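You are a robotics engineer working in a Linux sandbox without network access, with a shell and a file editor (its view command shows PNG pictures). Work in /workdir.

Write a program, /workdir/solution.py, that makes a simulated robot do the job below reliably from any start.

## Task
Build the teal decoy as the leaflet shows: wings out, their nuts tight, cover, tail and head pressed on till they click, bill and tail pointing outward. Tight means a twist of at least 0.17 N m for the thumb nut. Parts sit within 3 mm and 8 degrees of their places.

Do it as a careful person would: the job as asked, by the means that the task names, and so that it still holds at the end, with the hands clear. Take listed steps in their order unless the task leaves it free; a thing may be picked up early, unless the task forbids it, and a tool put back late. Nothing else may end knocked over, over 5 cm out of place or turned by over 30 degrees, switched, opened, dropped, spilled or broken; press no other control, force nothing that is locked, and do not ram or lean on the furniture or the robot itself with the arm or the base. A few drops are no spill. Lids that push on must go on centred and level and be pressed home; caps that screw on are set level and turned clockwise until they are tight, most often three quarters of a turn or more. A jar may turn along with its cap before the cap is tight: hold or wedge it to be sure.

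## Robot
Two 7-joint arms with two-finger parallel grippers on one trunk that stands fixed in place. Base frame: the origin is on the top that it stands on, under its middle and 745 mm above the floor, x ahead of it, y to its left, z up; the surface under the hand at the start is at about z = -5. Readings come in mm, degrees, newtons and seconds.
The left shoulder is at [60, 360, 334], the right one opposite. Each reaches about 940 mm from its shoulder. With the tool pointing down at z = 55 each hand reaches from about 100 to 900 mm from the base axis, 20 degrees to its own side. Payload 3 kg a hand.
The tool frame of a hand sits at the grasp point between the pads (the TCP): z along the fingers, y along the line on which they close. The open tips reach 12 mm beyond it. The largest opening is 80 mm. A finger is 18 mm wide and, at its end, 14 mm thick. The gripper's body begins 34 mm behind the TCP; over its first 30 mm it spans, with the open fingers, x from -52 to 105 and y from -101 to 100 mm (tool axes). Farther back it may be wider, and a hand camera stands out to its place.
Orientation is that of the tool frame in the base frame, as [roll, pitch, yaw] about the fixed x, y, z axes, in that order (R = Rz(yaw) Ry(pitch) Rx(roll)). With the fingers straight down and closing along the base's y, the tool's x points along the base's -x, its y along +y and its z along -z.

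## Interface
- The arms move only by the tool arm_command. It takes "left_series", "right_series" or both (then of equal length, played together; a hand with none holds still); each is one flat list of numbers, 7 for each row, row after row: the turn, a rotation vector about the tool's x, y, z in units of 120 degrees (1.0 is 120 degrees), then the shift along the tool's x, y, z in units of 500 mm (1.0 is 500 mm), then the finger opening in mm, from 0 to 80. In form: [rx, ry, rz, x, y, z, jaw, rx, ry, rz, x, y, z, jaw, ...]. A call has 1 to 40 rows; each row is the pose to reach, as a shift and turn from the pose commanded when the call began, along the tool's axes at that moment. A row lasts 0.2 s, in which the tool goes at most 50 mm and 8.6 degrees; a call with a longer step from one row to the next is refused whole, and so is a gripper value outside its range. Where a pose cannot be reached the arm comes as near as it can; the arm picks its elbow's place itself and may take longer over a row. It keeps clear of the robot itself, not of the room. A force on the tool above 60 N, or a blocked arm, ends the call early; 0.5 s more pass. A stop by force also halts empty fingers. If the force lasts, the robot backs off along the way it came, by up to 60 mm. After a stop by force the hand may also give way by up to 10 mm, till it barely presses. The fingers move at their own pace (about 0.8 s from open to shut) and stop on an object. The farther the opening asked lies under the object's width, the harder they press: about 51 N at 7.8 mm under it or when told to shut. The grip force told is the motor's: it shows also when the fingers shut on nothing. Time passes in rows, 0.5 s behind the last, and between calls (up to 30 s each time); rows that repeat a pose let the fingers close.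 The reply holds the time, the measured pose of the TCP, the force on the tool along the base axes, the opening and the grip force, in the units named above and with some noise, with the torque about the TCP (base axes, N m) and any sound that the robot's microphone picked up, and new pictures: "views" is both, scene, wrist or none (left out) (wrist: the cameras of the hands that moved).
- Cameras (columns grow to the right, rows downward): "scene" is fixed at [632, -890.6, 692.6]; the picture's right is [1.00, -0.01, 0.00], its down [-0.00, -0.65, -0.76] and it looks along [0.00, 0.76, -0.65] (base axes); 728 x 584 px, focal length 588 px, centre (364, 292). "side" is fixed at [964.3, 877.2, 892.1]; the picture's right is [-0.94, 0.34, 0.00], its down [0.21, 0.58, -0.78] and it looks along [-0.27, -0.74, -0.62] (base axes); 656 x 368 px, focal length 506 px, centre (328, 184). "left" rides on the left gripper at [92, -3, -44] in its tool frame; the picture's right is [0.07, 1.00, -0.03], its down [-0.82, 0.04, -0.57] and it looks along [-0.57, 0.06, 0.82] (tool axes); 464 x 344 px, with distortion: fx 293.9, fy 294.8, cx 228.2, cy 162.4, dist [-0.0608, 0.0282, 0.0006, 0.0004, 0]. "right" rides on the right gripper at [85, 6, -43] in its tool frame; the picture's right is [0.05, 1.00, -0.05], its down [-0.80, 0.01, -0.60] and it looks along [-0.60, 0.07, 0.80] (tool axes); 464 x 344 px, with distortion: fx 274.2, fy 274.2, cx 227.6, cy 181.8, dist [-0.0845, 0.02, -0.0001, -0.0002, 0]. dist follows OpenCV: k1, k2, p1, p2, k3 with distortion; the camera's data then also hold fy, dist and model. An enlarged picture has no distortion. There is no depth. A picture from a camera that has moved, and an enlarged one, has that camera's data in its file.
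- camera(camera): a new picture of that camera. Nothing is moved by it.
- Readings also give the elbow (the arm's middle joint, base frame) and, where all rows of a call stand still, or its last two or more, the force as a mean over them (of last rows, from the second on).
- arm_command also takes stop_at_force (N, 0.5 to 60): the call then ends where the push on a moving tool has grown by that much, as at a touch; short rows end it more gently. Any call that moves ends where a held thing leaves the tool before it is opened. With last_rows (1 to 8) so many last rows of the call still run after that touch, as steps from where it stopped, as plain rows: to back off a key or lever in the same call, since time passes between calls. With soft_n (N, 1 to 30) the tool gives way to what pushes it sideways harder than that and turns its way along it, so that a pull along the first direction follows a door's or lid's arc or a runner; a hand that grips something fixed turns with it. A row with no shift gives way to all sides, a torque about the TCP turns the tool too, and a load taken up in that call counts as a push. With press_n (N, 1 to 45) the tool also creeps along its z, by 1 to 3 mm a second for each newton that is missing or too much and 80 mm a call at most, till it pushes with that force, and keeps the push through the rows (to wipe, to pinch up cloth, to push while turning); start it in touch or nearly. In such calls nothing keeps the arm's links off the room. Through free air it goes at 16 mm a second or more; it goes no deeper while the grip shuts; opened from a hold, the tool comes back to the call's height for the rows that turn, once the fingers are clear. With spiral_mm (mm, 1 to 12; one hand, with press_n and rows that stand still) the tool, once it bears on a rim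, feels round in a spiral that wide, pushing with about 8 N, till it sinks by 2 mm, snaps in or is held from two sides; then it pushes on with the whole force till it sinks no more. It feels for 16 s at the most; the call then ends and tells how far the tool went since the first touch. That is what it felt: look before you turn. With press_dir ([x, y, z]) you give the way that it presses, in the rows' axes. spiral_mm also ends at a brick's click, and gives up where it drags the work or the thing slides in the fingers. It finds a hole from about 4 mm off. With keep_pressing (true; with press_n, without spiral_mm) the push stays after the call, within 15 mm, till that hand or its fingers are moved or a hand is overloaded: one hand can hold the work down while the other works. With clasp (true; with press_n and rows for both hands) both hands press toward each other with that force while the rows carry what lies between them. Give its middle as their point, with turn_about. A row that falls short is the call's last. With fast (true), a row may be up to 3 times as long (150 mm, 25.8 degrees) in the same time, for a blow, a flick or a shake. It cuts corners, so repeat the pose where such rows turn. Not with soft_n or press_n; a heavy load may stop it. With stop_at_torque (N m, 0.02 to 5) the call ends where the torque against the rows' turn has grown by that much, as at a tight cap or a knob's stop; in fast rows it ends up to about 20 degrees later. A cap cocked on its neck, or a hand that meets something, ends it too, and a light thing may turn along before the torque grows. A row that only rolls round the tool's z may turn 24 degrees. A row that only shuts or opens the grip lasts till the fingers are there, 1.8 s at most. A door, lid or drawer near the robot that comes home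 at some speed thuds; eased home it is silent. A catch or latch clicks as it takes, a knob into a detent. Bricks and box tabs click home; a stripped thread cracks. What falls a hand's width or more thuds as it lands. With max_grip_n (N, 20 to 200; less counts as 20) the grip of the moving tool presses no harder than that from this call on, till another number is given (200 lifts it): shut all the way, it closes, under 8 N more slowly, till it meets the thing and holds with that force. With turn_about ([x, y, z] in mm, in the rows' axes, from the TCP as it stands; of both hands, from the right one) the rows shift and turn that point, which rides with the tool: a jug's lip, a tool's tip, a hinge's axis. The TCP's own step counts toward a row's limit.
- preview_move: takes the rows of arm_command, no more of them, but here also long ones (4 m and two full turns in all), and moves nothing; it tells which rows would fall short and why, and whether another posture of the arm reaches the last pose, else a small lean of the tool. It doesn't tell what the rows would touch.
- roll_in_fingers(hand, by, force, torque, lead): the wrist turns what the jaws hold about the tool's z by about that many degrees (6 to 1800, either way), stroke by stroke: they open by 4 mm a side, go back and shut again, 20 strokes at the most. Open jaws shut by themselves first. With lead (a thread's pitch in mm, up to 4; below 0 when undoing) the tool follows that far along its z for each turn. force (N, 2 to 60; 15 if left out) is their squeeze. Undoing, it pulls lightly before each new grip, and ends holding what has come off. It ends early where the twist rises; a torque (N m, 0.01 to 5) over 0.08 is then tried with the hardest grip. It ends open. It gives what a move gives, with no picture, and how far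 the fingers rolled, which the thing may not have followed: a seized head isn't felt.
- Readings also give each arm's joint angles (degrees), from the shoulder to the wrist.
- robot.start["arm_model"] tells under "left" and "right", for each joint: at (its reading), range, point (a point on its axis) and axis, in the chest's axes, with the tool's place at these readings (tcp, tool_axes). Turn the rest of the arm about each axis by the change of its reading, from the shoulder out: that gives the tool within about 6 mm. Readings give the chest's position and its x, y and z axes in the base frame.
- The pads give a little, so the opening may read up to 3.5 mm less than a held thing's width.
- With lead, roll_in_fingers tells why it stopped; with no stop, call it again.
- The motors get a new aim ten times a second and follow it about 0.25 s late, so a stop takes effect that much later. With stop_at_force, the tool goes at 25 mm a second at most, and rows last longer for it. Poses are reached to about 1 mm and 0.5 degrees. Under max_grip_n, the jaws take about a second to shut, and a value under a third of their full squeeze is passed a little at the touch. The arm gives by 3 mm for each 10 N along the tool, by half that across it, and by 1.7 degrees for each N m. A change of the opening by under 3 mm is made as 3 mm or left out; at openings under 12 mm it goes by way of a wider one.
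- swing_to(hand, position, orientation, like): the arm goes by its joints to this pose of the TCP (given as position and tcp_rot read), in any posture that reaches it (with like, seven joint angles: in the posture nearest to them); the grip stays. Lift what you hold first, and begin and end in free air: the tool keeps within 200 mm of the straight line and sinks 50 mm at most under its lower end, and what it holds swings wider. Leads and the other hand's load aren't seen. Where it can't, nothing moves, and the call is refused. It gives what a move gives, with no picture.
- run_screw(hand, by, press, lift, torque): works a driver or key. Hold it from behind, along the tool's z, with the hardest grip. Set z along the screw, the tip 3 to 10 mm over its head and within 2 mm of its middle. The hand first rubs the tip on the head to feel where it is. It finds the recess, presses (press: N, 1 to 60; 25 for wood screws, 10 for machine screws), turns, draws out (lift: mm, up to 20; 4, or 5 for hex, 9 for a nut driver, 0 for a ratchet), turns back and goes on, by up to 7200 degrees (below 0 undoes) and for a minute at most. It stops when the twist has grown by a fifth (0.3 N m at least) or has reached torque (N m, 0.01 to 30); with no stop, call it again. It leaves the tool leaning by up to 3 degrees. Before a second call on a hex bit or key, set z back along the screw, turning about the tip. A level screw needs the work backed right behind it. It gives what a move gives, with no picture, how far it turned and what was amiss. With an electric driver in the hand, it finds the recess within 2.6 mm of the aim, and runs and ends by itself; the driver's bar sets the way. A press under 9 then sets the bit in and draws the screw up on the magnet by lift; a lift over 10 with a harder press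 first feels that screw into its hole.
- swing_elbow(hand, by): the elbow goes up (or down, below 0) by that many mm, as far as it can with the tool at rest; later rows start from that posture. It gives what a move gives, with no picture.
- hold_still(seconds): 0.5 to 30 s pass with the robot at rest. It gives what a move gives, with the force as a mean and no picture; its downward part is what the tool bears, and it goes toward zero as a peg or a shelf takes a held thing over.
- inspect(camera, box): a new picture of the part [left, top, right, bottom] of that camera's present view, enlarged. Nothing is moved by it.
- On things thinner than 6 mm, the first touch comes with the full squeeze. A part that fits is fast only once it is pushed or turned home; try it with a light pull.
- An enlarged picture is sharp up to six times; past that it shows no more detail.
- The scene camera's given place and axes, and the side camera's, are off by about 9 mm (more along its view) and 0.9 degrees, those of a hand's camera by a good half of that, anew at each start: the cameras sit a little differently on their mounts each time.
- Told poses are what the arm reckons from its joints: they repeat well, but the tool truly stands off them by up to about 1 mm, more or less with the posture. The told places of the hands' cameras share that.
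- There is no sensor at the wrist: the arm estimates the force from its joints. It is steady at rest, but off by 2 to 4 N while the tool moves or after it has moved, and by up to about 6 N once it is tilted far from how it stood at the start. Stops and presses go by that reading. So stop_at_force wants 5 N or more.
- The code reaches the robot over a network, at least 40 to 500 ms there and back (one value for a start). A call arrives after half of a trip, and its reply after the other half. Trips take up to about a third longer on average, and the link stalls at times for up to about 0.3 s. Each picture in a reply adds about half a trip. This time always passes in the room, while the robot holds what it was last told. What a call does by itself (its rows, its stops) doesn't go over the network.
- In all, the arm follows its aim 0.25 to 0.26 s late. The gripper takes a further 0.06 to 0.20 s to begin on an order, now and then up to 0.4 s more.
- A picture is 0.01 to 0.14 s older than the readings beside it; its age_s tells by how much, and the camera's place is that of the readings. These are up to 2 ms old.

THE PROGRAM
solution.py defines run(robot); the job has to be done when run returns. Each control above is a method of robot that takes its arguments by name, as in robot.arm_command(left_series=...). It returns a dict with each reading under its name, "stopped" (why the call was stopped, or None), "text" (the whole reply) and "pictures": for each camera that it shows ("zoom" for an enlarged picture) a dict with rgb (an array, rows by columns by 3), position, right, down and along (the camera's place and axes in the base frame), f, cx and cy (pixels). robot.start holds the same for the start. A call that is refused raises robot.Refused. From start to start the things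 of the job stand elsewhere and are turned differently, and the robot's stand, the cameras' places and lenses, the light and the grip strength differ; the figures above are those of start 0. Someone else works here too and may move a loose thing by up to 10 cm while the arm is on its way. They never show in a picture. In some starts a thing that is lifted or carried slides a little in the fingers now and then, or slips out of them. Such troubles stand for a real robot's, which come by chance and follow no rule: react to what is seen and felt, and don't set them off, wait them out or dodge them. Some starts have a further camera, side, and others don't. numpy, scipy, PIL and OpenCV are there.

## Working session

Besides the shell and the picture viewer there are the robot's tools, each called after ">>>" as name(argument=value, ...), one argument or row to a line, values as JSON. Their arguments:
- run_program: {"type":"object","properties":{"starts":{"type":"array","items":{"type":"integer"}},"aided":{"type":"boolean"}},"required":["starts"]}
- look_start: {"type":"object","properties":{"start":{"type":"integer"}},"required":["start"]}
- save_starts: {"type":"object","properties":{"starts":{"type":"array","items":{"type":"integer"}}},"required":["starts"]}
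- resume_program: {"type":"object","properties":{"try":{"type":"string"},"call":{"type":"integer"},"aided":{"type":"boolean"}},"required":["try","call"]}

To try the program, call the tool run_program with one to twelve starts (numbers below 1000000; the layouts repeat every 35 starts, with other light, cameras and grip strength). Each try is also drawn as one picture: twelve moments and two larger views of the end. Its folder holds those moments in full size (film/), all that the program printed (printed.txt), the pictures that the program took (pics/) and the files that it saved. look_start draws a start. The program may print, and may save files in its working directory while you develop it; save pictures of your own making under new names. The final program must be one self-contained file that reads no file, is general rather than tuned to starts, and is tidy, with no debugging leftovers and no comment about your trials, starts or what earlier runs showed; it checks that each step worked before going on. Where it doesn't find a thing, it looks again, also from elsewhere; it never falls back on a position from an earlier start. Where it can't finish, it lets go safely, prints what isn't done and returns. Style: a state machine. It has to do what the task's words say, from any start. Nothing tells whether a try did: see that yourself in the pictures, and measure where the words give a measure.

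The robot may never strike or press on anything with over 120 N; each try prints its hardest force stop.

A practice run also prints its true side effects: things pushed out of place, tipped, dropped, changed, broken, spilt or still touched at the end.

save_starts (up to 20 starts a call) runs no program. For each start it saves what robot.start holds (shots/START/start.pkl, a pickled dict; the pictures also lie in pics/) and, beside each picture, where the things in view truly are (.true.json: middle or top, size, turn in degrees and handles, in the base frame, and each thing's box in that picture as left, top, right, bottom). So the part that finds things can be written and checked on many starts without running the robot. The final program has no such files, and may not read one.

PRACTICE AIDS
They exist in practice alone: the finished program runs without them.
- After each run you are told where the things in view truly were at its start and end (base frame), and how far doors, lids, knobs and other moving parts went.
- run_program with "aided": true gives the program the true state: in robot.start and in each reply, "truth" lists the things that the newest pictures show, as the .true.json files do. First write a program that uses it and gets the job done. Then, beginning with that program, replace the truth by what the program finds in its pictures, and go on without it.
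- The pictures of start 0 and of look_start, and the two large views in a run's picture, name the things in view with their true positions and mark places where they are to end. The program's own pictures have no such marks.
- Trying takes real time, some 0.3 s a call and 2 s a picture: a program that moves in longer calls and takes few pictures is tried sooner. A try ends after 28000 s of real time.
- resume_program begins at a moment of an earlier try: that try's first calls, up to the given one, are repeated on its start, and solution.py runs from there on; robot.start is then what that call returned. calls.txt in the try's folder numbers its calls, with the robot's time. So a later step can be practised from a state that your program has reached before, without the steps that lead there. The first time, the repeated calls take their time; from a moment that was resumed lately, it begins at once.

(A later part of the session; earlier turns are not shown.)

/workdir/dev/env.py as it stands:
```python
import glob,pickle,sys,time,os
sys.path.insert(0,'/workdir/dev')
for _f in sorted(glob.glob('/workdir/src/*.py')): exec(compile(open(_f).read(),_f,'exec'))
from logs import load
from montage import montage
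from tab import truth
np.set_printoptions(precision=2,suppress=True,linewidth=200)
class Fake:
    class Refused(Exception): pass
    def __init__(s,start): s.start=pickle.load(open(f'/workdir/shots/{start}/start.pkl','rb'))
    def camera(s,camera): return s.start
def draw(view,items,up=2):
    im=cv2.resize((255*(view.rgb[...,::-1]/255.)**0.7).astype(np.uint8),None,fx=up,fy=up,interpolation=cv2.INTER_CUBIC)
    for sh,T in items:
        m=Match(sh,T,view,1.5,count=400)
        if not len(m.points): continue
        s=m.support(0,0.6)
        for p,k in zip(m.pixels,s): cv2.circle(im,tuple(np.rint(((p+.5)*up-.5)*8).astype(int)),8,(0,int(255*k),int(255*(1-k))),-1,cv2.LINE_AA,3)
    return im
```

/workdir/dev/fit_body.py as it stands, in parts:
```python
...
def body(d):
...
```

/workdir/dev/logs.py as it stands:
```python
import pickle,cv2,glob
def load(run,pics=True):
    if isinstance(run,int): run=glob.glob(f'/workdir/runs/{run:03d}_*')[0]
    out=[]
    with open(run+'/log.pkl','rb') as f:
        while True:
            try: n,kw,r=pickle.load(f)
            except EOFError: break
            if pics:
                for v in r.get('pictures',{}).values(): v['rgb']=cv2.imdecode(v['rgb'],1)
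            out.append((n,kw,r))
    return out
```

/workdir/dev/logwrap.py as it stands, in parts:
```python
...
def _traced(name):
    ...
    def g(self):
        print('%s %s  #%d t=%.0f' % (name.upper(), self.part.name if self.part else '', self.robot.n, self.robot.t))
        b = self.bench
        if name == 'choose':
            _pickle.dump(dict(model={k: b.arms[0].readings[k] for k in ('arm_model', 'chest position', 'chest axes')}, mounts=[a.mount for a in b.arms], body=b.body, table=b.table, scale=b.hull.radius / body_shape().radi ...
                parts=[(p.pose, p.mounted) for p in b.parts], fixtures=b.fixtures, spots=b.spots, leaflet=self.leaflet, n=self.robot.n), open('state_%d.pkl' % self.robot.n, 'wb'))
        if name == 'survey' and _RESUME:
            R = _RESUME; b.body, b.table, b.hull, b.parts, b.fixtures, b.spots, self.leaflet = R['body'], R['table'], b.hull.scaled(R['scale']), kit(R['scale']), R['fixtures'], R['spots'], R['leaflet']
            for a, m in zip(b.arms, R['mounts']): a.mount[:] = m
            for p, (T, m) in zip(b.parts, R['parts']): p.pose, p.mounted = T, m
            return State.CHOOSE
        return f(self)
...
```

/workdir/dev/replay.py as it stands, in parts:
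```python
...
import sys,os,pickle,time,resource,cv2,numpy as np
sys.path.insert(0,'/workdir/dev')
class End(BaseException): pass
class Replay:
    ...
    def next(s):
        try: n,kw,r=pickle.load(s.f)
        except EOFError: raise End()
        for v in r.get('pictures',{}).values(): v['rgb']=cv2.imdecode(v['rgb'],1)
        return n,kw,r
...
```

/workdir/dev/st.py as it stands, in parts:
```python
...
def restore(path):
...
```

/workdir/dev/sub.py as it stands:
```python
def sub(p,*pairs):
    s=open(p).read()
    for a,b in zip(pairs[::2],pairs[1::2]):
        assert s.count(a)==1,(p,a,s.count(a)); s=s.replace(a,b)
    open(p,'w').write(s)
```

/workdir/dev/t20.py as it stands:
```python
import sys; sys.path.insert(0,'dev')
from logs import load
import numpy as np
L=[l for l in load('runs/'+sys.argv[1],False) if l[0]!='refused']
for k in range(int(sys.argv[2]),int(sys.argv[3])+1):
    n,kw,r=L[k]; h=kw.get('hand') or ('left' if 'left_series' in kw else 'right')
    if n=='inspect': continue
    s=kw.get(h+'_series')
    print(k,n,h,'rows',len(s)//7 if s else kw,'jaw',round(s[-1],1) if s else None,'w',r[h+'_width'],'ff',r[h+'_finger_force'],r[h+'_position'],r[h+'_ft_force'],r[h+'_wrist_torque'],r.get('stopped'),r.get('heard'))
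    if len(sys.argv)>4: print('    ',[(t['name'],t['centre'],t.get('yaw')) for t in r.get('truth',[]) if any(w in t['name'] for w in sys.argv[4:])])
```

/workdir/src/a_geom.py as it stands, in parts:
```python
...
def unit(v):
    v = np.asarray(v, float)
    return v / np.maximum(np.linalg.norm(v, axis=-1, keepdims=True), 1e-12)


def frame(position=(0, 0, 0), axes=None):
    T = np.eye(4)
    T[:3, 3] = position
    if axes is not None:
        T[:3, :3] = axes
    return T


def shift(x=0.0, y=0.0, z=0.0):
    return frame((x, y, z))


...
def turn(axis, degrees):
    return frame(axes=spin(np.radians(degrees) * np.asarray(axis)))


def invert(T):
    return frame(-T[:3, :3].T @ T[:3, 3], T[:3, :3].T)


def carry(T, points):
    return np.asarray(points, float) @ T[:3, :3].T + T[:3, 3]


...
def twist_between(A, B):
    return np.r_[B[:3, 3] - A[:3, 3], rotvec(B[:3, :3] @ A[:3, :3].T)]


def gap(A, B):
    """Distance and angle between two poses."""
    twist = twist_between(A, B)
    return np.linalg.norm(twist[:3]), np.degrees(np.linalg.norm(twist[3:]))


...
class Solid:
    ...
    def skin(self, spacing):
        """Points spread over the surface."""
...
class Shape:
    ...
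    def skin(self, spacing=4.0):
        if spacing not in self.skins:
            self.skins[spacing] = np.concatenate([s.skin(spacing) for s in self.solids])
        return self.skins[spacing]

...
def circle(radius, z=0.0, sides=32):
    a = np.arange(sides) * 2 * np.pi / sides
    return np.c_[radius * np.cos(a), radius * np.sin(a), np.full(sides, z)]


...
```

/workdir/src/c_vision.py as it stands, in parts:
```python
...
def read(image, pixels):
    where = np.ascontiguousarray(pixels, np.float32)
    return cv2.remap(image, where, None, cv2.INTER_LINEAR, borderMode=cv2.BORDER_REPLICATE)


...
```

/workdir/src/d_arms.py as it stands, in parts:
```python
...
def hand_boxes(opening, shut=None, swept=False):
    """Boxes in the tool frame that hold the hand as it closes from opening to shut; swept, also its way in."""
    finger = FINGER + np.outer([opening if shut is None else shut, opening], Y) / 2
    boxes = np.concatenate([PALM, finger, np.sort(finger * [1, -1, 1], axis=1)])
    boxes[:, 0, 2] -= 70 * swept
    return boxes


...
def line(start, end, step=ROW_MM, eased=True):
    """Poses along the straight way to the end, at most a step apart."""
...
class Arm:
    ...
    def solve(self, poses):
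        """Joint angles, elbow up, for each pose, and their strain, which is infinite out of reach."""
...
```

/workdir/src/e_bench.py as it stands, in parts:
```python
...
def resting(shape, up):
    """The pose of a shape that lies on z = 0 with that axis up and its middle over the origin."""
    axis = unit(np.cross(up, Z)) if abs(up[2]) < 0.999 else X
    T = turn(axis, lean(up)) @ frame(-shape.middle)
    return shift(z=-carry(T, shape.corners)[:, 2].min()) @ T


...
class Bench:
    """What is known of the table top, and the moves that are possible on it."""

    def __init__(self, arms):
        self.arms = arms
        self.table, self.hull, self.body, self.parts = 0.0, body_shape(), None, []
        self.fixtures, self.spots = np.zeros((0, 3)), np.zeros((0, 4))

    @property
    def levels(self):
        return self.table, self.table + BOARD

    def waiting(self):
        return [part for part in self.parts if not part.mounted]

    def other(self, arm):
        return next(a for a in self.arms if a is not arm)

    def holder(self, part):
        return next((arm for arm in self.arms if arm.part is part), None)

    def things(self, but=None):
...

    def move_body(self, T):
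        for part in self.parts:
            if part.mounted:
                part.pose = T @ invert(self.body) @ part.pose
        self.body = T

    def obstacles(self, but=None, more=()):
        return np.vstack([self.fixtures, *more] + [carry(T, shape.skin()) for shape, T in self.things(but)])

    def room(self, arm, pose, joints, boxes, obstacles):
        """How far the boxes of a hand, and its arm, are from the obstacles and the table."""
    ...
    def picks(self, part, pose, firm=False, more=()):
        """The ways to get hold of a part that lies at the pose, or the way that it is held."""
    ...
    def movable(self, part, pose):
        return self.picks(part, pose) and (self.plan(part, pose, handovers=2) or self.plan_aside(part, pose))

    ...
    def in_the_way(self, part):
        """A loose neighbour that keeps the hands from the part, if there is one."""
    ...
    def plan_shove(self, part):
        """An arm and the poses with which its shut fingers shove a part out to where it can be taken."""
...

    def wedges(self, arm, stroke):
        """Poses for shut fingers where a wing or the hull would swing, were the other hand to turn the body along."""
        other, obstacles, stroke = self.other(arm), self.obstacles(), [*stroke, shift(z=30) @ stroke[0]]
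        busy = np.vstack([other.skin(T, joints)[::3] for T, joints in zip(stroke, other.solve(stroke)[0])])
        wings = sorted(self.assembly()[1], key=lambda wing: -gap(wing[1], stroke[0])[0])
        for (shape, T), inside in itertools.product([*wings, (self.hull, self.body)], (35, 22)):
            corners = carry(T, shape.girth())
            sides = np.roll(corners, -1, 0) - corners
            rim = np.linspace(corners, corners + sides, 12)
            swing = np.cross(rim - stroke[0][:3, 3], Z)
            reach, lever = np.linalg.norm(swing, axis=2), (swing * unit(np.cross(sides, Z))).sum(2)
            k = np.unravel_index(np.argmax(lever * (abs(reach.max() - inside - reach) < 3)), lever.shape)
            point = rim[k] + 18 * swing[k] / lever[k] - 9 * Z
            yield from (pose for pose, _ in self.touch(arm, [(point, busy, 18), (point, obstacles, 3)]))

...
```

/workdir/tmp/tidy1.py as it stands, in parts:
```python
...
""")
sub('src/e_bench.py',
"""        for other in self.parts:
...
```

View /workdir/tmp/v.png

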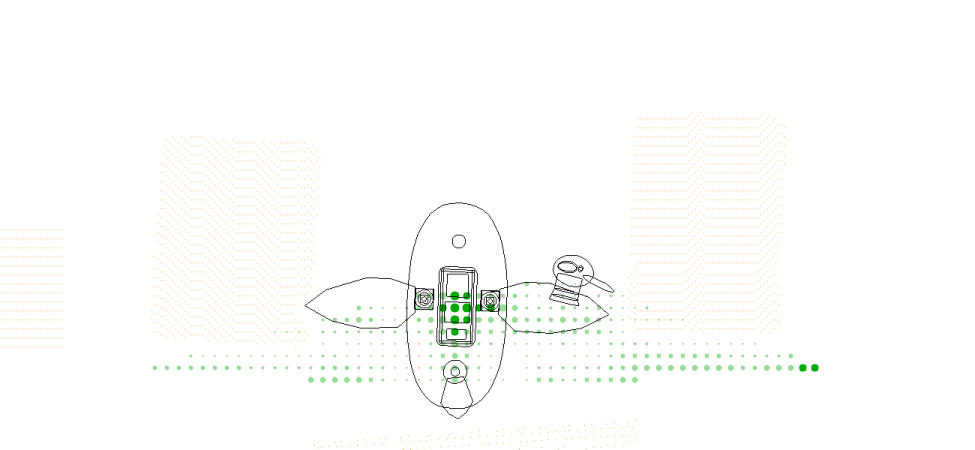

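```bash
cd /workdir && cat dev/t40.py; cat > dev/t48.py <<'E'
"""failure map: a dropped part anywhere round the winged decoy"""
from st import *
import re
rng=np.random.default_rng(int(sys.argv[1])); N=int(sys.argv[2]); mode=sys.argv[3]
tot=collections.Counter(); cases=[]
for run in sys.argv[4:]:
    S=sorted(glob.glob('runs/'+run+'/state_*.pkl'),key=lambda s:int(re.findall(r'\d+',s)[-1]))
    first=pickle.load(open(S[0],'rb'))
    s=next(s for s in S if sum(m for _,m in pickle.load(open(s,'rb'))['parts'])>=6)
    job,b,L=restore(s); b.spots=first['spots']; del L
    P0=[(p.pose,p.mounted) for p in b.parts]
    for i in range(N):
        k=[6,7,8,9,8,9][i%6]
        for j,(p,(T,m)) in enumerate(zip(b.parts,P0)):
            p.pose,p.mounted=(b.body@p.goals[0],True) if j<k else (T,m)
        part=b.parts[k]; tree=cKDTree(b.obstacles(part.shape))
        ups={6:[Z,-Z],7:[Z,-Z],8:[Z,unit(X/6-Z)],9:[unit([0,1,-.07]),unit([0,-1,-.07])]}[k]
        while True:
            if mode=='near':
                xy=carry(b.body,[rng.uniform(-170,170),rng.uniform(-230,230),0])[:2]
            else: xy=[rng.uniform(150,380),rng.uniform(-650,650)]
            T=shift(*xy,b.table)@turn(Z,rng.uniform(0,360))@resting(part.shape,ups[rng.integers(2)])
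            loc=carry(invert(b.body),carry(T,part.shape.middle))
            if tree.query(carry(T,part.shape.skin()))[0].min()>3 and np.hypot(loc[0]/135,loc[1]/65)>1 and (xy[0]>300 or abs(xy[1]-job.leaflet[:,1].mean())>230): break
        part.pose=T; t=time.time()
        r='ok' if b.movable(part,T) else 'way' if b.in_the_way(part) else 'shove' if b.plan_shove(part) else 'NONE'
        tot[r]+=1
        if r!='ok' or mode!='near': print(run,part.name,r,'at',np.round(xy),'on body',np.round(loc[:2]),'picks',len(b.picks(part,T)),'%.0fs'%(time.time()-t),flush=True)
        if r=='NONE': cases.append((s,k,T))
print(tot); pickle.dump(cases,open('tmp/cases_%s_%s.pkl'%(mode,sys.argv[1]),'wb'))
E
export OMP_NUM_THREADS=1 OPENBLAS_NUM_THREADS=1; (timeout 570 python3 dev/t48.py 1 12 near 031_start219 031_start210 031_start220 > tmp/o1.txt 2>&1 &  timeout 570 python3 dev/t48.py 2 18 far 031_start210 031_start221 > tmp/o2.txt 2>&1; wait); cat tmp/o1.txt tmp/o2.txt
```

```text
from st import *
job,b,L=restore('runs/026_start95/state_207.pkl'); p=b.parts[1]; t=time.time()
n=b.in_the_way(p); print(n and n.name,time.time()-t); 
if n: print(b.plan_aside(n,n.pose,p)[1].pose[:3,3])
s=b.plan_shove(p); print(s and (s[0].name,s[2][:3,3],s[3][:3,3]),time.time()-t); topview(b)
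031_start219 right nut NONE at [ 444. -162.] on body [  4. 207.] picks 0 52s
031_start219 left nut NONE at [429. 123.] on body [ 13. -78.] picks 0 55s
031_start219 tail shove at [543. 157.] on body [-101. -109.] picks 0 9s
031_start219 head NONE at [404. -83.] on body [ 42. 127.] picks 0 41s
031_start219 head NONE at [442. -71.] on body [  4. 116.] picks 0 52s
031_start219 right nut NONE at [337. -41.] on body [109.  84.] picks 0 32s
031_start219 left nut NONE at [338. 186.] on body [ 103. -142.] picks 0 50s
031_start219 tail NONE at [ 326. -123.] on body [121. 166.] picks 0 18s
031_start219 tail NONE at [399. -96.] on body [ 47. 140.] picks 0 32s
031_start210 right nut NONE at [308. -90.] on body [ 113. -201.] picks 0 41s
031_start210 left nut NONE at [462.  28.] on body [-43. -84.] picks 0 86s
031_start210 tail NONE at [365.  39.] on body [ -27. -181.] picks 0 35s
031_start210 head NONE at [643. -23.] on body [-41. 104.] picks 0 26s
031_start210 right nut ok at [288. 297.] on body [-255. -324.] picks 32 1s
031_start210 left nut NONE at [247. 173.] on body [-125. -330.] picks 0 6s
031_start210 tail NONE at [ 240. -407.] on body [ 436. -182.] picks 0 2s
031_start210 head ok at [268. 509.] on body [-453. -400.] picks 3 4s
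031_start210 tail NONE at [363. -38.] on body [  48. -163.] picks 0 30s
031_start210 head ok at [ 175. -514.] on body [ 557. -216.] picks 1 1s
031_start210 right nut NONE at [306. 454.] on body [-411. -348.] picks 0 5s
031_start210 left nut NONE at [251. 510.] on body [-450. -417.] picks 0 0s
031_start210 tail NONE at [341.  -3.] on body [  20. -193.] picks 0 21s
031_start210 head ok at [ 270. -369.] on body [ 392. -163.] picks 5 2s
031_start210 tail NONE at [159. 263.] on body [-187. -439.] picks 0 0s
031_start210 head ok at [ 342. -149.] on body [ 161. -153.] picks 23 1s
031_start210 right nut ok at [286. 346.] on body [-301. -339.] picks 18 25s
031_start210 left nut ok at [ 190. -414.] on body [ 457. -229.] picks 1 23s
031_start210 tail ok at [ 176. -624.] on body [ 663. -186.] picks 6 0s
031_start210 head ok at [266. 569.] on body [-511. -418.] picks 15 1s
031_start210 tail ok at [202. 246.] on body [-182. -393.] picks 3 12s
031_start210 head ok at [218. 555.] on body [-485. -460.] picks 9 0s
031_start221 right nut NONE at [ 153. -264.] on body [406. 221.] picks 0 0s
031_start221 left nut NONE at [ 175. -575.] on body [369. 530.] picks 0 0s
031_start221 tail ok at [ 253. -236.] on body [308. 188.] picks 12 12s
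031_start221 head ok at [ 184. -377.] on body [370. 332.] picks 1 4s
031_start221 tail ok at [ 291. -279.] on body [268. 229.] picks 20 0s
031_start221 head ok at [ 371. -573.] on body [174. 519.] picks 29 1s
031_start221 right nut ok at [ 327. -567.] on body [218. 515.] picks 10 1s
031_start221 left nut ok at [ 333. -581.] on body [212. 529.] picks 10 1s
031_start221 tail ok at [ 291. -538.] on body [255. 488.] picks 14 0s
031_start221 head ok at [340.  61.] on body [ 235. -113.] picks 23 1s
031_start221 tail ok at [374. 137.] on body [ 204. -190.] picks 34 1s
031_start221 head ok at [160. 498.] on body [ 434. -540.] picks 1 1s
031_start221 right nut NONE at [ 174. -646.] on body [367. 601.] picks 0 0s
031_start221 left nut NONE at [ 197. -315.] on body [360. 269.] picks 0 0s
031_start221 tail ok at [ 338. -497.] on body [210. 445.] picks 8 0s
031_start221 head ok at [ 310. -537.] on body [236. 486.] picks 14 0s
031_start221 tail ok at [ 205. -451.] on body [345. 405.] picks 1 1s
031_start221 head ok at [371. 274.] on body [ 213. -327.] picks 19 3s
Counter({'ok': 25, 'NONE': 11})
```

```bash
cd /workdir && for r in 223 220 221; do echo == $r; awk '/^SEAT .* nut/{p=1} /^TIGHTEN/{p=0} p' runs/031_start$r/out.txt | grep -v "arm_command\]" | cut -c1-230; done | head -120
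```

```text
== 223
SEAT right nut  #239 t=615
   short 6.0 [ 0.2 -0.2  2.2] [-0.35 -0.64  6.03]
SCREW right nut  #241 t=625
      [242 roll_in_fingers] fingers rolled: 720.0 | strokes: 6
   turns 4.0 [-1.45  1.66  6.83]
      [244 roll_in_fingers] fingers rolled: 720.0 | strokes: 6
   turns 2.0 [-0.95  1.96  4.83]
      [246 roll_in_fingers] fingers rolled: 720.0 | strokes: 6
   turns 0.0 [0.55 1.86 2.03]
      [248 roll_in_fingers] fingers rolled: 226.0 | strokes: 4 | stopped: the twist at the wrist rose to the torque asked for
   turns -0.6 [ 0.75 -0.14  0.73]
CHECK right nut  #249 t=829
   body merit 0.10 [ 0.48 -0.75  0.04  0.    0.    0.15]
   body merit 0.10 [-0.89  1.09 -0.06 -0.   -0.   -0.38]
Trouble: the body is not where it was
RECOVER right nut  #253 t=838
   body anew [0.18 0.11 0.54 0.31 0.32 0.54 0.54 0.32] [ -1.99 -10.6    0.17  -0.    -0.03 -14.47]
CHECK right nut  #263 t=874
   body merit 0.62 [ 0.51 -0.46 -0.17  0.01 -0.    0.  ]
   body merit 0.66 [-0.13  0.05 -0.15  0.01 -0.    0.01]
   check 0.76 [ 0.01  0.1  -0.17  0.16 -0.23  0.44]
SEAT left nut  #301 t=986
   short 6.3 [-0.1 -1.1  0.3] [0.81 0.06 6.28]
SCREW left nut  #303 t=996
      [304 roll_in_fingers] fingers rolled: 720.0 | strokes: 5
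   turns 4.3 [-2.29 -0.94  4.08]
      [306 roll_in_fingers] fingers rolled: 720.0 | strokes: 7
   turns 2.3 [-1.59 -0.84  4.28]
      [308 roll_in_fingers] fingers rolled: 720.0 | strokes: 5
   turns 0.3 [-0.89 -1.64  0.58]
      [310 roll_in_fingers] fingers rolled: 343.0 | strokes: 6 | stopped: the twist at the wrist rose to the torque asked for
   turns -0.7 [ 0.41 -0.54 -0.22]
CHECK left nut  #311 t=1225
   body merit 0.15 [-1.91  0.35 -0.07 -0.    0.   -0.48]
   body merit 0.05 [ 1.35  0.33 -0.19  0.    0.    1.45]
Trouble: the body is not where it was
RECOVER left nut  #315 t=1235
   body anew [0.15 0.08 0.55 0.27 0.55 0.27 0.27 0.55] [ 58.62   6.3    0.27   0.01  -0.01 -86.48]
CHECK left nut  #323 t=1260
   body merit 0.69 [ 0.32 -0.53  0.06  0.01  0.02 -0.24]
   body merit 0.71 [ 0.03  0.35 -0.23 -0.   -0.01  0.07]
   check 0.78 [ 0.24 -0.01 -0.48  0.61 -0.69 -0.15]
== 220
SEAT right nut  #256 t=627
   short 4.0 [-0.2  1.   1.1] [0.2  0.27 3.96]
SCREW right nut  #258 t=636
      [259 roll_in_fingers] fingers rolled: 720.0 | strokes: 6
   turns 2.0 [ 0.1  -0.93  1.96]
      [261 roll_in_fingers] fingers rolled: 720.0 | strokes: 6
   turns -0.0 [-0.4   1.17 -0.34]
      [263 roll_in_fingers] fingers rolled: 369.0 | strokes: 5 | stopped: the twist at the wrist rose to the torque asked for
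   turns -1.1 [-0.7   1.37 -1.84]
CHECK right nut  #264 t=786
   body merit 0.09 [-1.14  0.22  0.   -0.    0.   -0.7 ]
   body merit 0.11 [ 1.4   2.04  0.13  0.   -0.   -0.48]
Trouble: the body is not where it was
RECOVER right nut  #268 t=795
   body anew [0.2  0.15 0.46 0.29 0.28 0.46 0.29 0.46] [  4.43   9.67  -0.35   0.08  -0.07 -12.6 ]
CHECK right nut  #276 t=820
   body merit 0.52 [-0.01 -0.25  0.24 -0.    0.   -0.04]
   body merit 0.62 [ 0.11 -0.07 -0.27 -0.01  0.01  0.06]
   check 0.79 [ 0.01  0.01 -0.26  0.38 -0.17  0.15]
SEAT left nut  #311 t=916
   short 4.5 [-1.2  0.6  1.5] [0.07 0.67 4.53]
SCREW left nut  #313 t=926
      [314 roll_in_fingers] fingers rolled: 720.0 | strokes: 6
   turns 2.5 [-0.83 -0.73  3.63]
      [316 roll_in_fingers] fingers rolled: 720.0 | strokes: 6
   turns 0.5 [ 0.37 -0.03 -0.47]
      [318 roll_in_fingers] fingers rolled: 397.0 | strokes: 5 | stopped: the twist at the wrist rose to the torque asked for
   turns -0.6 [ 0.27  0.57 -2.07]
CHECK left nut  #319 t=1074
   body merit 0.08 [-0.78 -0.15  0.04  0.    0.    0.34]
   body merit 0.09 [ 0.94 -0.72 -0.03  0.01  0.01 -1.43]
Trouble: the body is not where it was
RECOVER left nut  #323 t=1083
   body anew [0.18 0.1  0.51 0.25 0.51 0.25 0.5  0.23] [-12.91  -5.9   -0.14   0.05  -0.05 -19.69]
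CHECK left nut  #330 t=1107
   body merit 0.57 [-0.43 -0.38 -0.01  0.    0.   -0.  ]
   body merit 0.63 [ 0.56  0.41 -0.09 -0.01  0.   -0.08]
   check 0.75 [-0.17 -0.01 -0.33 -0.46  0.33  0.3 ]
== 221
SEAT right nut  #293 t=796
   short 5.3 [ 0.9 -1.3  1.3] [-0.21 -0.7   5.33]
SCREW right nut  #295 t=806
      [296 roll_in_fingers] fingers rolled: 720.0 | strokes: 5
   turns 3.3 [-0.01 -0.6   2.53]
      [298 roll_in_fingers] fingers rolled: 720.0 | strokes: 5
   turns 1.3 [-0.71 -1.6   1.03]
      [300 roll_in_fingers] fingers rolled: 632.0 | strokes: 6 | stopped: the twist at the wrist rose to the torque asked for
   turns -0.4 [-0.51 -2.   -1.67]
CHECK right nut  #301 t=979
   body merit 0.63 [ 0.17 -2.   -0.17  0.    0.01 -0.38]
   body merit 0.64 [-0.69 -0.2   0.33  0.01 -0.   -0.26]
   check 0.76 [-0.14  0.47 -0.62  0.09 -0.34 -0.39]
SEAT left nut  #334 t=1074
   short 5.0 [ 0.  -0.8  2.4] [-0.35  0.51  5.02]
SCREW left nut  #336 t=1084
      [337 roll_in_fingers] fingers rolled: 720.0 | strokes: 5
   turns 3.0 [-0.15  0.61  2.82]
      [339 roll_in_fingers] fingers rolled: 720.0 | strokes: 5
   turns 1.0 [0.25 0.61 0.52]
      [341 roll_in_fingers] fingers rolled: 621.0 | strokes: 6 | stopped: the twist at the wrist rose to the torque asked for
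   turns -0.7 [-0.05  0.91 -1.48]
CHECK left nut  #342 t=1252
   body merit 0.70 [ 0.53  1.15  0.35 -0.    0.01  0.08]
   body merit 0.71 [-0.39 -0.26 -0.2   0.01 -0.04 -0.08]
   check 0.77 [ 0.1   0.12 -0.47 -0.5  -0.11  0.16]
```

```bash
cd /workdir && python3 - <<'E'
import glob,re,numpy as np
R=[]
for run in sorted(glob.glob('runs/02[4-9]*')+glob.glob('runs/031*')):
    try: O=open(run+'/out.txt').read()
    except: continue
    for m in re.finditer(r'short (\S+) [^\n]*\n(?:      [^\n]*\n)*SCREW(.*?)\nCHECK(.*?)check \S+ \[(.*?)\]',O,re.S):
        t=re.findall(r'turns (\S+)',m.group(2)); 
        R.append((float(t[-1]),float(m.group(1)),float(m.group(4).split()[2]),run[5:]))
R.sort()
print(len(R)); print([r[0] for r in R]); print(R[:5],R[-6:])
a=np.array([r[:3] for r in R]); print(np.percentile(a,[2,10,50,90,98],axis=0)); print(np.corrcoef(a.T))
W=[]
for run in sorted(glob.glob('runs/02[7-9]*')+glob.glob('runs/031*')):
    try: O=open(run+'/out.txt').read()
    except: continue
    W+=re.findall(r'wedged (\w+)',O)
print(len(W),W.count('False'))
E
awk '/^TIGHTEN/{p=1} /^CHOOSE/{p=0} p' runs/031_start222/out.txt | cut -c1-260; python3 dev/t20.py 031_start222 334 343
```

```text
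TIGHTEN right nut  #330 t=1049
   wedged True [-119.77   52.43  -21.31] 65
      [336 roll_in_fingers] fingers rolled: 45.0 | strokes: 1
      [338 roll_in_fingers] fingers rolled: 45.0 | strokes: 1
      [340 roll_in_fingers] fingers rolled: 21.0 | strokes: 2 | stopped: the twist at the wrist rose to the torque asked for
CHECK right nut  #343 t=1109
   body merit 0.57 [ 1.12 -3.36  0.05  0.    0.   -5.14]
   body merit 0.72 [-0.38 -0.17  0.18 -0.   -0.01  0.03]
   check 0.78 [-0.05  0.13 -0.45  0.33  0.25  1.03]
TIGHTEN left nut  #376 t=1352
   wedged True [-203.9    69.19  -17.54] 25
      [382 roll_in_fingers] fingers rolled: 15.0 | strokes: 3 | stopped: the twist at the wrist rose to the torque asked for
CHECK left nut  #385 t=1396
   body merit 0.70 [-0.2  -1.01  0.05  0.02  0.    0.59]
   body merit 0.67 [ 0.14 -0.07  0.23 -0.    0.01 -0.03]
   check 0.80 [ 0.03  0.1  -0.47  0.11 -0.2   0.01]
334 arm_command left rows 8 jaw 0.0 w 0.0 ff 28.8 [427.5, 120.6, 83.5] [0.4, -1.0, -1.1] [0.04, 0.03, 0.09] None None
335 arm_command right rows 8 jaw 36.7 w 36.8 ff 0.0 [547.1, 68.7, 104.3] [0.4, -0.2, 0.5] [0.03, -0.13, -0.09] None None
336 roll_in_fingers right rows {'hand': 'right', 'by': 45, 'force': 60, 'torque': 0.29000000000000004, 'lead': 1.0} jaw None w 37.4 ff 0.0 [547.2, 68.5, 104.2] [0.6, -0.3, -1.0] [0.07, -0.01, 0.02] None None
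337 arm_command right rows 7 jaw 37.4 w 37.4 ff 0.1 [547.9, 68.0, 104.7] [0.0, 0.0, -0.9] [-0.04, -0.2, -0.06] None None
338 roll_in_fingers right rows {'hand': 'right', 'by': 45, 'force': 60, 'torque': 0.29000000000000004, 'lead': 1.0} jaw None w 37.4 ff 0.0 [547.2, 67.6, 104.9] [1.5, 0.0, -0.4] [-0.07, 0.05, -0.03] None None
339 arm_command right rows 7 jaw 37.4 w 37.4 ff 0.0 [547.5, 68.5, 104.8] [1.2, 1.0, 0.3] [-0.07, 0.02, 0.01] None None
340 roll_in_fingers right rows {'hand': 'right', 'by': 45, 'force': 60, 'torque': 0.29000000000000004, 'lead': 1.0} jaw None w 37.4 ff 0.0 [547.2, 68.6, 104.4] [1.5, 0.3, -0.6] [0.0, 0.03, -0.05] the twist at the wrist rose to the torque asked for None
341 arm_command left rows 2 jaw 0.0 w 0.0 ff 28.5 [427.5, 147.8, 95.7] [-1.0, -2.2, -2.6] [-0.13, -0.06, 0.12] None None
342 arm_command left rows 28 jaw 0.0 w 0.0 ff 28.2 [470.5, 540.2, 299.4] [0.0, -0.6, -1.1] [0.02, -0.1, -0.06] None None
343 arm_command right rows 2 jaw 37.4 w 37.4 ff 0.2 [546.9, 69.1, 149.0] [0.9, 1.4, -1.2] [-0.13, 0.07, -0.02] None NoneTraceback (most recent call last):
  File "<stdin>", line 8, in <module>
ValueError: could not convert string to float: 'by'
```

```bash
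cd /workdir && cat > dev/t49.py <<'E'
import glob,re,numpy as np
R=[]
for run in sorted(glob.glob('runs/02[4-9]*')+glob.glob('runs/031*')):
    try: O=open(run+'/out.txt').read()
    except: continue
    for m in re.finditer(r'   short (\d\S+) [^\n]*\n(?:      [^\n]*\n)*SCREW(.*?)\nCHECK(.*?)check \S+ \[(.*?)\]',O,re.S):
        t=re.findall(r'turns (\S+)',m.group(2)); 
        R.append((float(t[-1]),float(m.group(1)),float(m.group(4).split()[2]),run[5:]))
R.sort()
print(len(R)); print([r[0] for r in R]); print(R[:5],R[-6:])
a=np.array([r[:3] for r in R]); print(np.percentile(a,[2,10,50,90,98],axis=0)); print(np.corrcoef(a.T))
W=[]
for run in sorted(glob.glob('runs/02[7-9]*')+glob.glob('runs/031*')):
    try: O=open(run+'/out.txt').read()
    except: continue
    W+=re.findall(r'wedged (\w+)',O)
print(len(W),W.count('False'))
E
python3 dev/t49.py
```

```text
94
[-1.4, -1.1, -1.1, -1.0, -1.0, -1.0, -1.0, -1.0, -0.9, -0.9, -0.8, -0.8, -0.8, -0.8, -0.8, -0.8, -0.8, -0.8, -0.7, -0.7, -0.7, -0.7, -0.7, -0.7, -0.7, -0.7, -0.7, -0.7, -0.7, -0.7, -0.7, -0.6, -0.6, -0.6, -0.6, -0.6, -0.6, -0.6, -0.6, -0.6, -0.6, -0.6, -0.6, -0.6, -0.5, -0.5, -0.5, -0.5, -0.5, -0.5, -0.5, -0.5, -0.5, -0.5, -0.5, -0.5, -0.4, -0.4, -0.4, -0.4, -0.4, -0.4, -0.4, -0.4, -0.4, -0.4, -0.4, -0.4, -0.4, -0.3, -0.3, -0.3, -0.3, -0.3, -0.3, -0.3, -0.3, -0.2, -0.2, -0.2, -0.2, -0.2, -0.2, -0.2, -0.2, -0.2, -0.2, -0.1, -0.1, -0.1, -0.1, -0.1, 0.1, 0.2]
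[(-1.4, 5.8, -0.45, '028_start65'), (-1.1, 4.0, -0.26, '031_start220'), (-1.1, 4.9, -0.42, '024_start61'), (-1.0, 5.0, -0.6, '024_start61'), (-1.0, 5.0, -0.4, '028_start96')] [(-0.1, 6.2, -0.53, '029_start76'), (-0.1, 6.4, -0.36, '029_start55'), (-0.1, 6.7, -0.5, '025_start51'), (-0.1, 7.1, -0.4, '031_start218'), (0.1, 6.3, -0.31, '029_start75'), (0.2, 5.8, -0.41, '025_start60')]
[[-1.1     4.2    -0.7914]
 [-0.87    4.5    -0.634 ]
 [-0.5     5.4    -0.4   ]
 [-0.2     6.3    -0.223 ]
 [-0.072   6.914  -0.1544]]
[[ 1.          0.3928623  -0.01569662]
 [ 0.3928623   1.         -0.12225373]
 [-0.01569662 -0.12225373  1.        ]]
63 0
```

```bash
cd /workdir && cp -r src tmp/src_031 && cat > tmp/ch1.py <<'E'
import sys; sys.path.insert(0,'dev')
from sub import sub
sub('src/e_bench.py',
"""    def wedges(self, arm, stroke):
""",
'''    def drags(self, ends):
        """Those of the body's poses that the decoy can be dragged to by its cover, each with a hold for that."""
        cover = self.cover
        pairs = list(itertools.product(self.arms, cover.grasps))
        holds = self.holds(pairs, [cover.pose], self.obstacles(cover.shape), 20) if cover.mounted and cover.fast else []
        loose = [carry(p.pose, p.shape.skin()) for p in self.waiting() if p.pose is not None]
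        standing, decoy = np.vstack([self.fixtures, *loose]), cKDTree(self.decoy())

        def distances(T):
            return decoy.query(carry(invert(T), standing), distance_upper_bound=15)[0]

        needed = np.minimum(distances(self.body) - 3, 12)
        for end in ends if holds else ():
            path = line(self.body, end, 10, eased=False)
            on_table = cdist(carry(end, circle(50))[:, :2], self.spots[:, :2]).min(1).max() < 15
            if not on_table or any((distances(T) < needed).any() for T in path[::-1]):
                continue
            for hold in holds:
                poses = np.array([self.body, *path]) @ invert(self.body) @ hold.pose @ hold.grasp.pose
                joints, strain = hold.arm.solve(poses)
                rooms = (self.room(hold.arm, T, q, hand_boxes(80), standing) for T, q in zip(poses, joints))
                if strain.max() < np.inf and abs(np.diff(joints, axis=0)).max() < 40 and min(rooms) > 15:
                    yield hold, end
                    break

    def plan_drag(self, part):
        """A drag of the decoy that frees a part beside it or, if the part is lost, bares what the wings hide."""
        start, outline = self.body, self.decoy()[::10]
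        ends = [frame(step) @ start @ turn(Z, yaw) for step in (0 * X, *circle(50, 0, 12), *circle(100, 0, 12),
                                                                *circle(150, 0, 12)) for yaw in range(-90, 91, 30)]
        ends.sort(key=lambda T: sum(gap(start, T)))
        if part.pose is None:
            return next(self.drags([T for T in ends if gap(start, T)[1] > 45]), None)

        def merit(T):
            clear = cdist(carry(T, outline)[:, :2], [carry(part.pose, part.shape.middle)[:2]]).min()
            return min(clear, 130) - sum(gap(start, T)) / 5

        useful = [T for T in sorted(ends, key=merit, reverse=True) if merit(T) > merit(start)]
        for hold, end in itertools.islice(self.drags(useful), 25):
            self.move_body(end)
            freed = self.movable(part, part.pose)
            self.move_body(start)
            if freed:
                return hold, end
        return None

    def wedges(self, arm, stroke):
''',
"""    def waiting(self):
""",
"""    @property
    def cover(self):
        return next(part for part in self.parts if part.name == 'cover')

    def waiting(self):
""",
"""    def move_body(self, T):
""",
'''    def decoy(self):
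        """Points on the body and on all that is mounted, in the body's frame."""
        mounted = [carry(invert(self.body) @ p.pose, p.shape.skin()) for p in self.parts if p.mounted]
        return np.vstack([self.hull.skin(), *mounted])

    def move_body(self, T):
''')
E
python3 tmp/ch1.py && python3 - <<'E'
import sys; sys.path.insert(0,'/workdir/dev')
from sub import sub
sub('dev/t48.py',"b.spots=first['spots']; del L","""del L
    pts=np.array([carry(T,p.shape.middle)[:2] for p,(T,m) in zip(b.parts,first['parts'])]+[first['body'][:2,3],(360,450),(360,-450)])
    from scipy.spatial import Delaunay
    b.spots=first['spots'][Delaunay(pts).find_simplex(first['spots'][:,:2])>=0]; body0=b.body.copy()""",
"'way' if b.in_the_way(part) else 'shove' if b.plan_shove(part) else 'NONE'","'way' if b.in_the_way(part) else 'drag' if (d:=b.plan_drag(part)) else 'NONE'",
"'%.0fs'%(time.time()-t),","'%.0fs'%(time.time()-t),(d[0].arm.name,np.round(twist_between(b.body,d[1])[[0,1,5]]*[1,1,57.3])) if r=='drag' else '',")
E
export OMP_NUM_THREADS=1 OPENBLAS_NUM_THREADS=1; (timeout 570 python3 dev/t48.py 1 12 near 031_start219 031_start210 031_start220 > tmp/o1.txt 2>&1 &  timeout 570 python3 dev/t48.py 2 12 near 031_start218 031_start221 031_start222 031_start223 > tmp/o2.txt 2>&1; wait); cat tmp/o1.txt tmp/o2.txt
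```

```text
031_start219 right nut NONE at [ 444. -162.] on body [  4. 207.] picks 0 1s 
031_start219 left nut NONE at [429. 123.] on body [ 13. -78.] picks 0 2s 
031_start219 tail NONE at [543. 157.] on body [-101. -109.] picks 0 1s 
031_start219 head NONE at [404. -83.] on body [ 42. 127.] picks 0 1s 
031_start219 head NONE at [442. -71.] on body [  4. 116.] picks 0 1s 
031_start219 right nut NONE at [337. -41.] on body [109.  84.] picks 0 2s 
031_start219 left nut NONE at [338. 186.] on body [ 103. -142.] picks 0 2s 
031_start219 tail NONE at [ 326. -123.] on body [121. 166.] picks 0 1s 
031_start219 tail NONE at [399. -96.] on body [ 47. 140.] picks 0 1s 
031_start210 right nut NONE at [308. -90.] on body [ 113. -201.] picks 0 1s 
031_start210 left nut NONE at [462.  28.] on body [-43. -84.] picks 0 3s 
031_start210 tail NONE at [365.  39.] on body [ -27. -181.] picks 0 1s 
031_start210 head NONE at [643. -23.] on body [-41. 104.] picks 0 1s 
031_start210 tail NONE at [448.  79.] on body [ -87. -112.] picks 0 2s 
031_start210 head NONE at [671.  12.] on body [-82. 121.] picks 0 1s 
031_start210 left nut NONE at [ 636. -161.] on body [ 93. 134.] picks 0 1s 
031_start210 tail NONE at [ 578. -195.] on body [142.  87.] picks 0 1s 
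031_start210 head NONE at [658. -72.] on body [  2. 131.] picks 0 1s 
031_start220 right nut NONE at [592. -50.] on body [161.  58.] picks 0 2s 
031_start220 left nut NONE at [877.  74.] on body [-102.  225.] picks 0 0s 
031_start220 tail NONE at [450. 239.] on body [   1. -222.] picks 0 1s 
031_start220 head NONE at [770. 112.] on body [-73. 114.] picks 0 1s 
031_start220 right nut NONE at [731.   7.] on body [ 36. 141.] picks 0 2s 
031_start220 tail NONE at [752.  -7.] on body [ 36. 166.] picks 0 1s 
031_start220 head NONE at [783. 102.] on body [-72. 130.] picks 0 0s 
Counter({'NONE': 25, 'ok': 11})
031_start218 right nut NONE at [581. 140.] on body [-81. -93.] picks 0 4s 
031_start218 left nut NONE at [769.  10.] on body [ 34. 105.] picks 0 2s 
031_start218 tail NONE at [526.  99.] on body [ -37. -144.] picks 0 1s 
031_start218 head NONE at [846.  35.] on body [  4. 180.] picks 0 0s 
031_start218 tail NONE at [823. -21.] on body [ 61. 161.] picks 0 0s 
031_start218 head NONE at [849.  60.] on body [-21. 180.] picks 0 1s 
031_start218 right nut NONE at [536.  54.] on body [   8. -131.] picks 0 4s 
031_start218 tail NONE at [787.  12.] on body [ 31. 122.] picks 0 0s 
031_start218 head NONE at [868.  36.] on body [  1. 201.] picks 0 0s 
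031_start221 right nut NONE at [ 658. -154.] on body [-93.  87.] picks 0 2s 
031_start221 tail NONE at [535.  38.] on body [ 38. -99.] picks 0 1s 
031_start221 left nut NONE at [ 580. -141.] on body [-15.  78.] picks 0 2s 
031_start221 tail NONE at [479. 148.] on body [ 100. -206.] picks 13 21s 
031_start222 right nut NONE at [831. -27.] on body [-134. -228.] picks 0 0s 
031_start222 left nut NONE at [711.  -6.] on body [-100. -111.] picks 0 2s 
031_start222 tail NONE at [753. 208.] on body [ 108. -176.] picks 0 0s 
031_start222 tail NONE at [395. 139.] on body [ 77. 188.] picks 0 1s 
031_start222 head NONE at [793.  14.] on body [ -89. -195.] picks 0 1s 
031_start222 tail NONE at [693. 227.] on body [ 133. -118.] picks 0 0s 
031_start222 head NONE at [737.  48.] on body [ -49. -142.] picks 0 1s 
031_start223 right nut NONE at [597. 120.] on body [161. -71.] picks 0 2s 
031_start223 tail NONE at [674.  96.] on body [ 155. -152.] picks 24 18s 
031_start223 right nut NONE at [472. 138.] on body [150.  54.] picks 0 3s 
031_start223 tail NONE at [368. -72.] on body [-79. 107.] picks 0 1s 
031_start223 head NONE at [601. -38.] on body [   8. -112.] picks 0 1s 
Counter({'NONE': 25, 'ok': 23})
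```

```bash
cd /workdir && python3 - <<'E'
import sys; sys.path.insert(0,'/workdir/dev')
from sub import sub
sub('dev/t48.py',"part=b.parts[k];","part=b.parts[k]; b.cover.fast=True;","if tree.query(","if xy[0]<pts[:,0].max()+40 and tree.query(")
sub('dev/logwrap.py',"p.pose, p.mounted = T, m","p.pose, p.mounted, p.fast = T, m, p.fast or m")
E
export OMP_NUM_THREADS=1 OPENBLAS_NUM_THREADS=1; (timeout 570 python3 dev/t48.py 1 12 near 031_start219 031_start210 031_start220 > tmp/o1.txt 2>&1 &  timeout 570 python3 dev/t48.py 2 12 near 031_start218 031_start221 031_start222 031_start223 > tmp/o2.txt 2>&1; wait); cat tmp/o1.txt tmp/o2.txt
```

```text
031_start219 right nut drag at [ 444. -162.] on body [  4. 207.] picks 0 4s ('right', array([25., 43., 30.]))
031_start219 left nut drag at [429. 123.] on body [ 13. -78.] picks 0 5s ('right', array([ 50., -87.,  60.]))
031_start219 tail drag at [543. 157.] on body [-101. -109.] picks 0 2s ('right', array([   0., -100.,   30.]))
031_start219 head drag at [404. -83.] on body [ 42. 127.] picks 0 2s ('right', array([130.,  75.,   0.]))
031_start219 head drag at [442. -71.] on body [  4. 116.] picks 0 7s ('right', array([130.,  75.,   0.]))
031_start219 right nut drag at [337. -41.] on body [109.  84.] picks 0 4s ('right', array([50., 87.,  0.]))
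031_start219 left nut drag at [338. 186.] on body [ 103. -142.] picks 0 3s ('right', array([100.,   0.,   0.]))
031_start219 tail NONE at [ 326. -123.] on body [121. 166.] picks 0 6s 
031_start219 tail drag at [399. -96.] on body [ 47. 140.] picks 0 2s ('right', array([130.,  75.,   0.]))
031_start210 right nut drag at [308. -90.] on body [ 113. -201.] picks 0 2s ('left', array([43., 25.,  0.]))
031_start210 left nut drag at [462.  28.] on body [-43. -84.] picks 0 4s ('left', array([  75., -130.,  -90.]))
031_start210 tail drag at [365.  39.] on body [ -27. -181.] picks 0 2s ('left', array([ 43., -25.,  30.]))
031_start210 head drag at [643. -23.] on body [-41. 104.] picks 0 2s ('left', array([-100.,    0.,   60.]))
031_start210 tail drag at [448.  79.] on body [ -87. -112.] picks 0 14s ('left', array([ 50., -87.,   0.]))
031_start210 head drag at [671.  12.] on body [-82. 121.] picks 0 2s ('left', array([-50., -87.,   0.]))
031_start210 left nut drag at [ 636. -161.] on body [ 93. 134.] picks 0 3s ('left', array([-100.,    0.,  -60.]))
031_start210 tail drag at [ 578. -195.] on body [142.  87.] picks 0 2s ('left', array([-43.,  25.,   0.]))
031_start210 head drag at [658. -72.] on body [  2. 131.] picks 0 9s ('left', array([-100.,    0.,  -30.]))
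031_start220 right nut drag at [592. -50.] on body [161.  58.] picks 0 3s ('left', array([ 25.,  43., -30.]))
031_start220 left nut drag at [450. 239.] on body [   1. -222.] picks 0 4s ('left', array([-25., -43.,  30.]))
031_start220 tail drag at [770. 112.] on body [-73. 114.] picks 0 12s ('left', array([-87., -50.,   0.]))
031_start220 tail drag at [731.   7.] on body [ 36. 141.] picks 0 1s ('left', array([-87.,  50., -60.]))
031_start220 right nut drag at [752.  -7.] on body [ 36. 166.] picks 0 2s ('left', array([-100.,    0.,  -30.]))
031_start220 left nut drag at [761. 159.] on body [-107.   80.] picks 0 2s ('left', array([-100.,    0.,    0.]))
031_start220 tail drag at [750. 204.] on body [-138.   46.] picks 0 1s ('left', array([-87., -50.,  30.]))
Counter({'drag': 24, 'ok': 11, 'NONE': 1})
031_start218 right nut drag at [581. 140.] on body [-81. -93.] picks 0 7s ('left', array([  0., -50.,   0.]))
031_start218 left nut drag at [769.  10.] on body [ 34. 105.] picks 0 3s ('left', array([-130.,  -75.,  -30.]))
031_start218 tail drag at [526.  99.] on body [ -37. -144.] picks 0 14s ('left', array([   0., -100.,  -90.]))
031_start218 head drag at [536.  54.] on body [   8. -131.] picks 0 2s ('left', array([25., 43., 60.]))
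031_start218 head drag at [787.  12.] on body [ 31. 122.] picks 0 2s ('left', array([-130.,  -75.,  -30.]))
031_start218 left nut drag at [761. 138.] on body [-93.  87.] picks 0 3s ('left', array([-87., -50.,   0.]))
031_start218 tail NONE at [586. 224.] on body [-166.  -94.] picks 0 6s 
031_start221 right nut drag at [ 580. -141.] on body [-15.  78.] picks 0 5s ('right', array([  0., 150., -30.]))
031_start221 tail drag at [539. 129.] on body [  39. -190.] picks 0 2s ('right', array([  0.,   0., -30.]))
031_start221 head drag at [674.  44.] on body [-100. -111.] picks 0 2s ('right', array([-150.,    0.,    0.]))
031_start221 left nut drag at [511. 130.] on body [  67. -190.] picks 0 5s ('right', array([ 43., -25.,   0.]))
031_start221 tail drag at [664.  93.] on body [ -88. -160.] picks 0 1s ('right', array([-100.,    0.,    0.]))
031_start222 tail drag at [693. 227.] on body [ 133. -118.] picks 0 1s ('left', array([-43., -25.,   0.]))
031_start222 head drag at [737.  48.] on body [ -49. -142.] picks 0 2s ('left', array([-100.,    0.,   30.]))
031_start222 tail drag at [644. 250.] on body [161. -71.] picks 2 36s ('left', array([-50., -87., -60.]))
031_start222 right nut drag at [363.  91.] on body [ 33. 225.] picks 0 3s ('left', array([43., 25., 30.]))
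031_start222 tail NONE at [520. 225.] on body [150.  54.] picks 0 9s 
031_start222 tail drag at [491.  -8.] on body [-79. 108.] picks 0 2s ('left', array([50., 87., 90.]))
031_start223 left nut drag at [601. -38.] on body [   8. -112.] picks 0 4s ('right', array([-50.,  87., -60.]))
031_start223 tail drag at [375. -59.] on body [-64. 103.] picks 0 2s ('right', array([150.,   0., -30.]))
031_start223 head drag at [605. -60.] on body [ -13. -121.] picks 0 8s ('right', array([-50.,  87., -60.]))
031_start223 tail drag at [380. -32.] on body [-37. 105.] picks 0 12s ('right', array([150.,   0., -30.]))
031_start223 left nut drag at [595. -91.] on body [ -45. -118.] picks 0 4s ('right', array([-50.,  87., -90.]))
031_start223 head drag at [446. 112.] on body [118.  73.] picks 0 6s ('right', array([150.,   0.,  30.]))
031_start223 tail drag at [ 356. -131.] on body [-139.  106.] picks 0 1s ('right', array([100.,   0.,   0.]))
031_start223 head drag at [358. -19.] on body [-30. 129.] picks 0 2s ('right', array([100.,   0., -30.]))
Counter({'drag': 24, 'ok': 22, 'NONE': 2})
```

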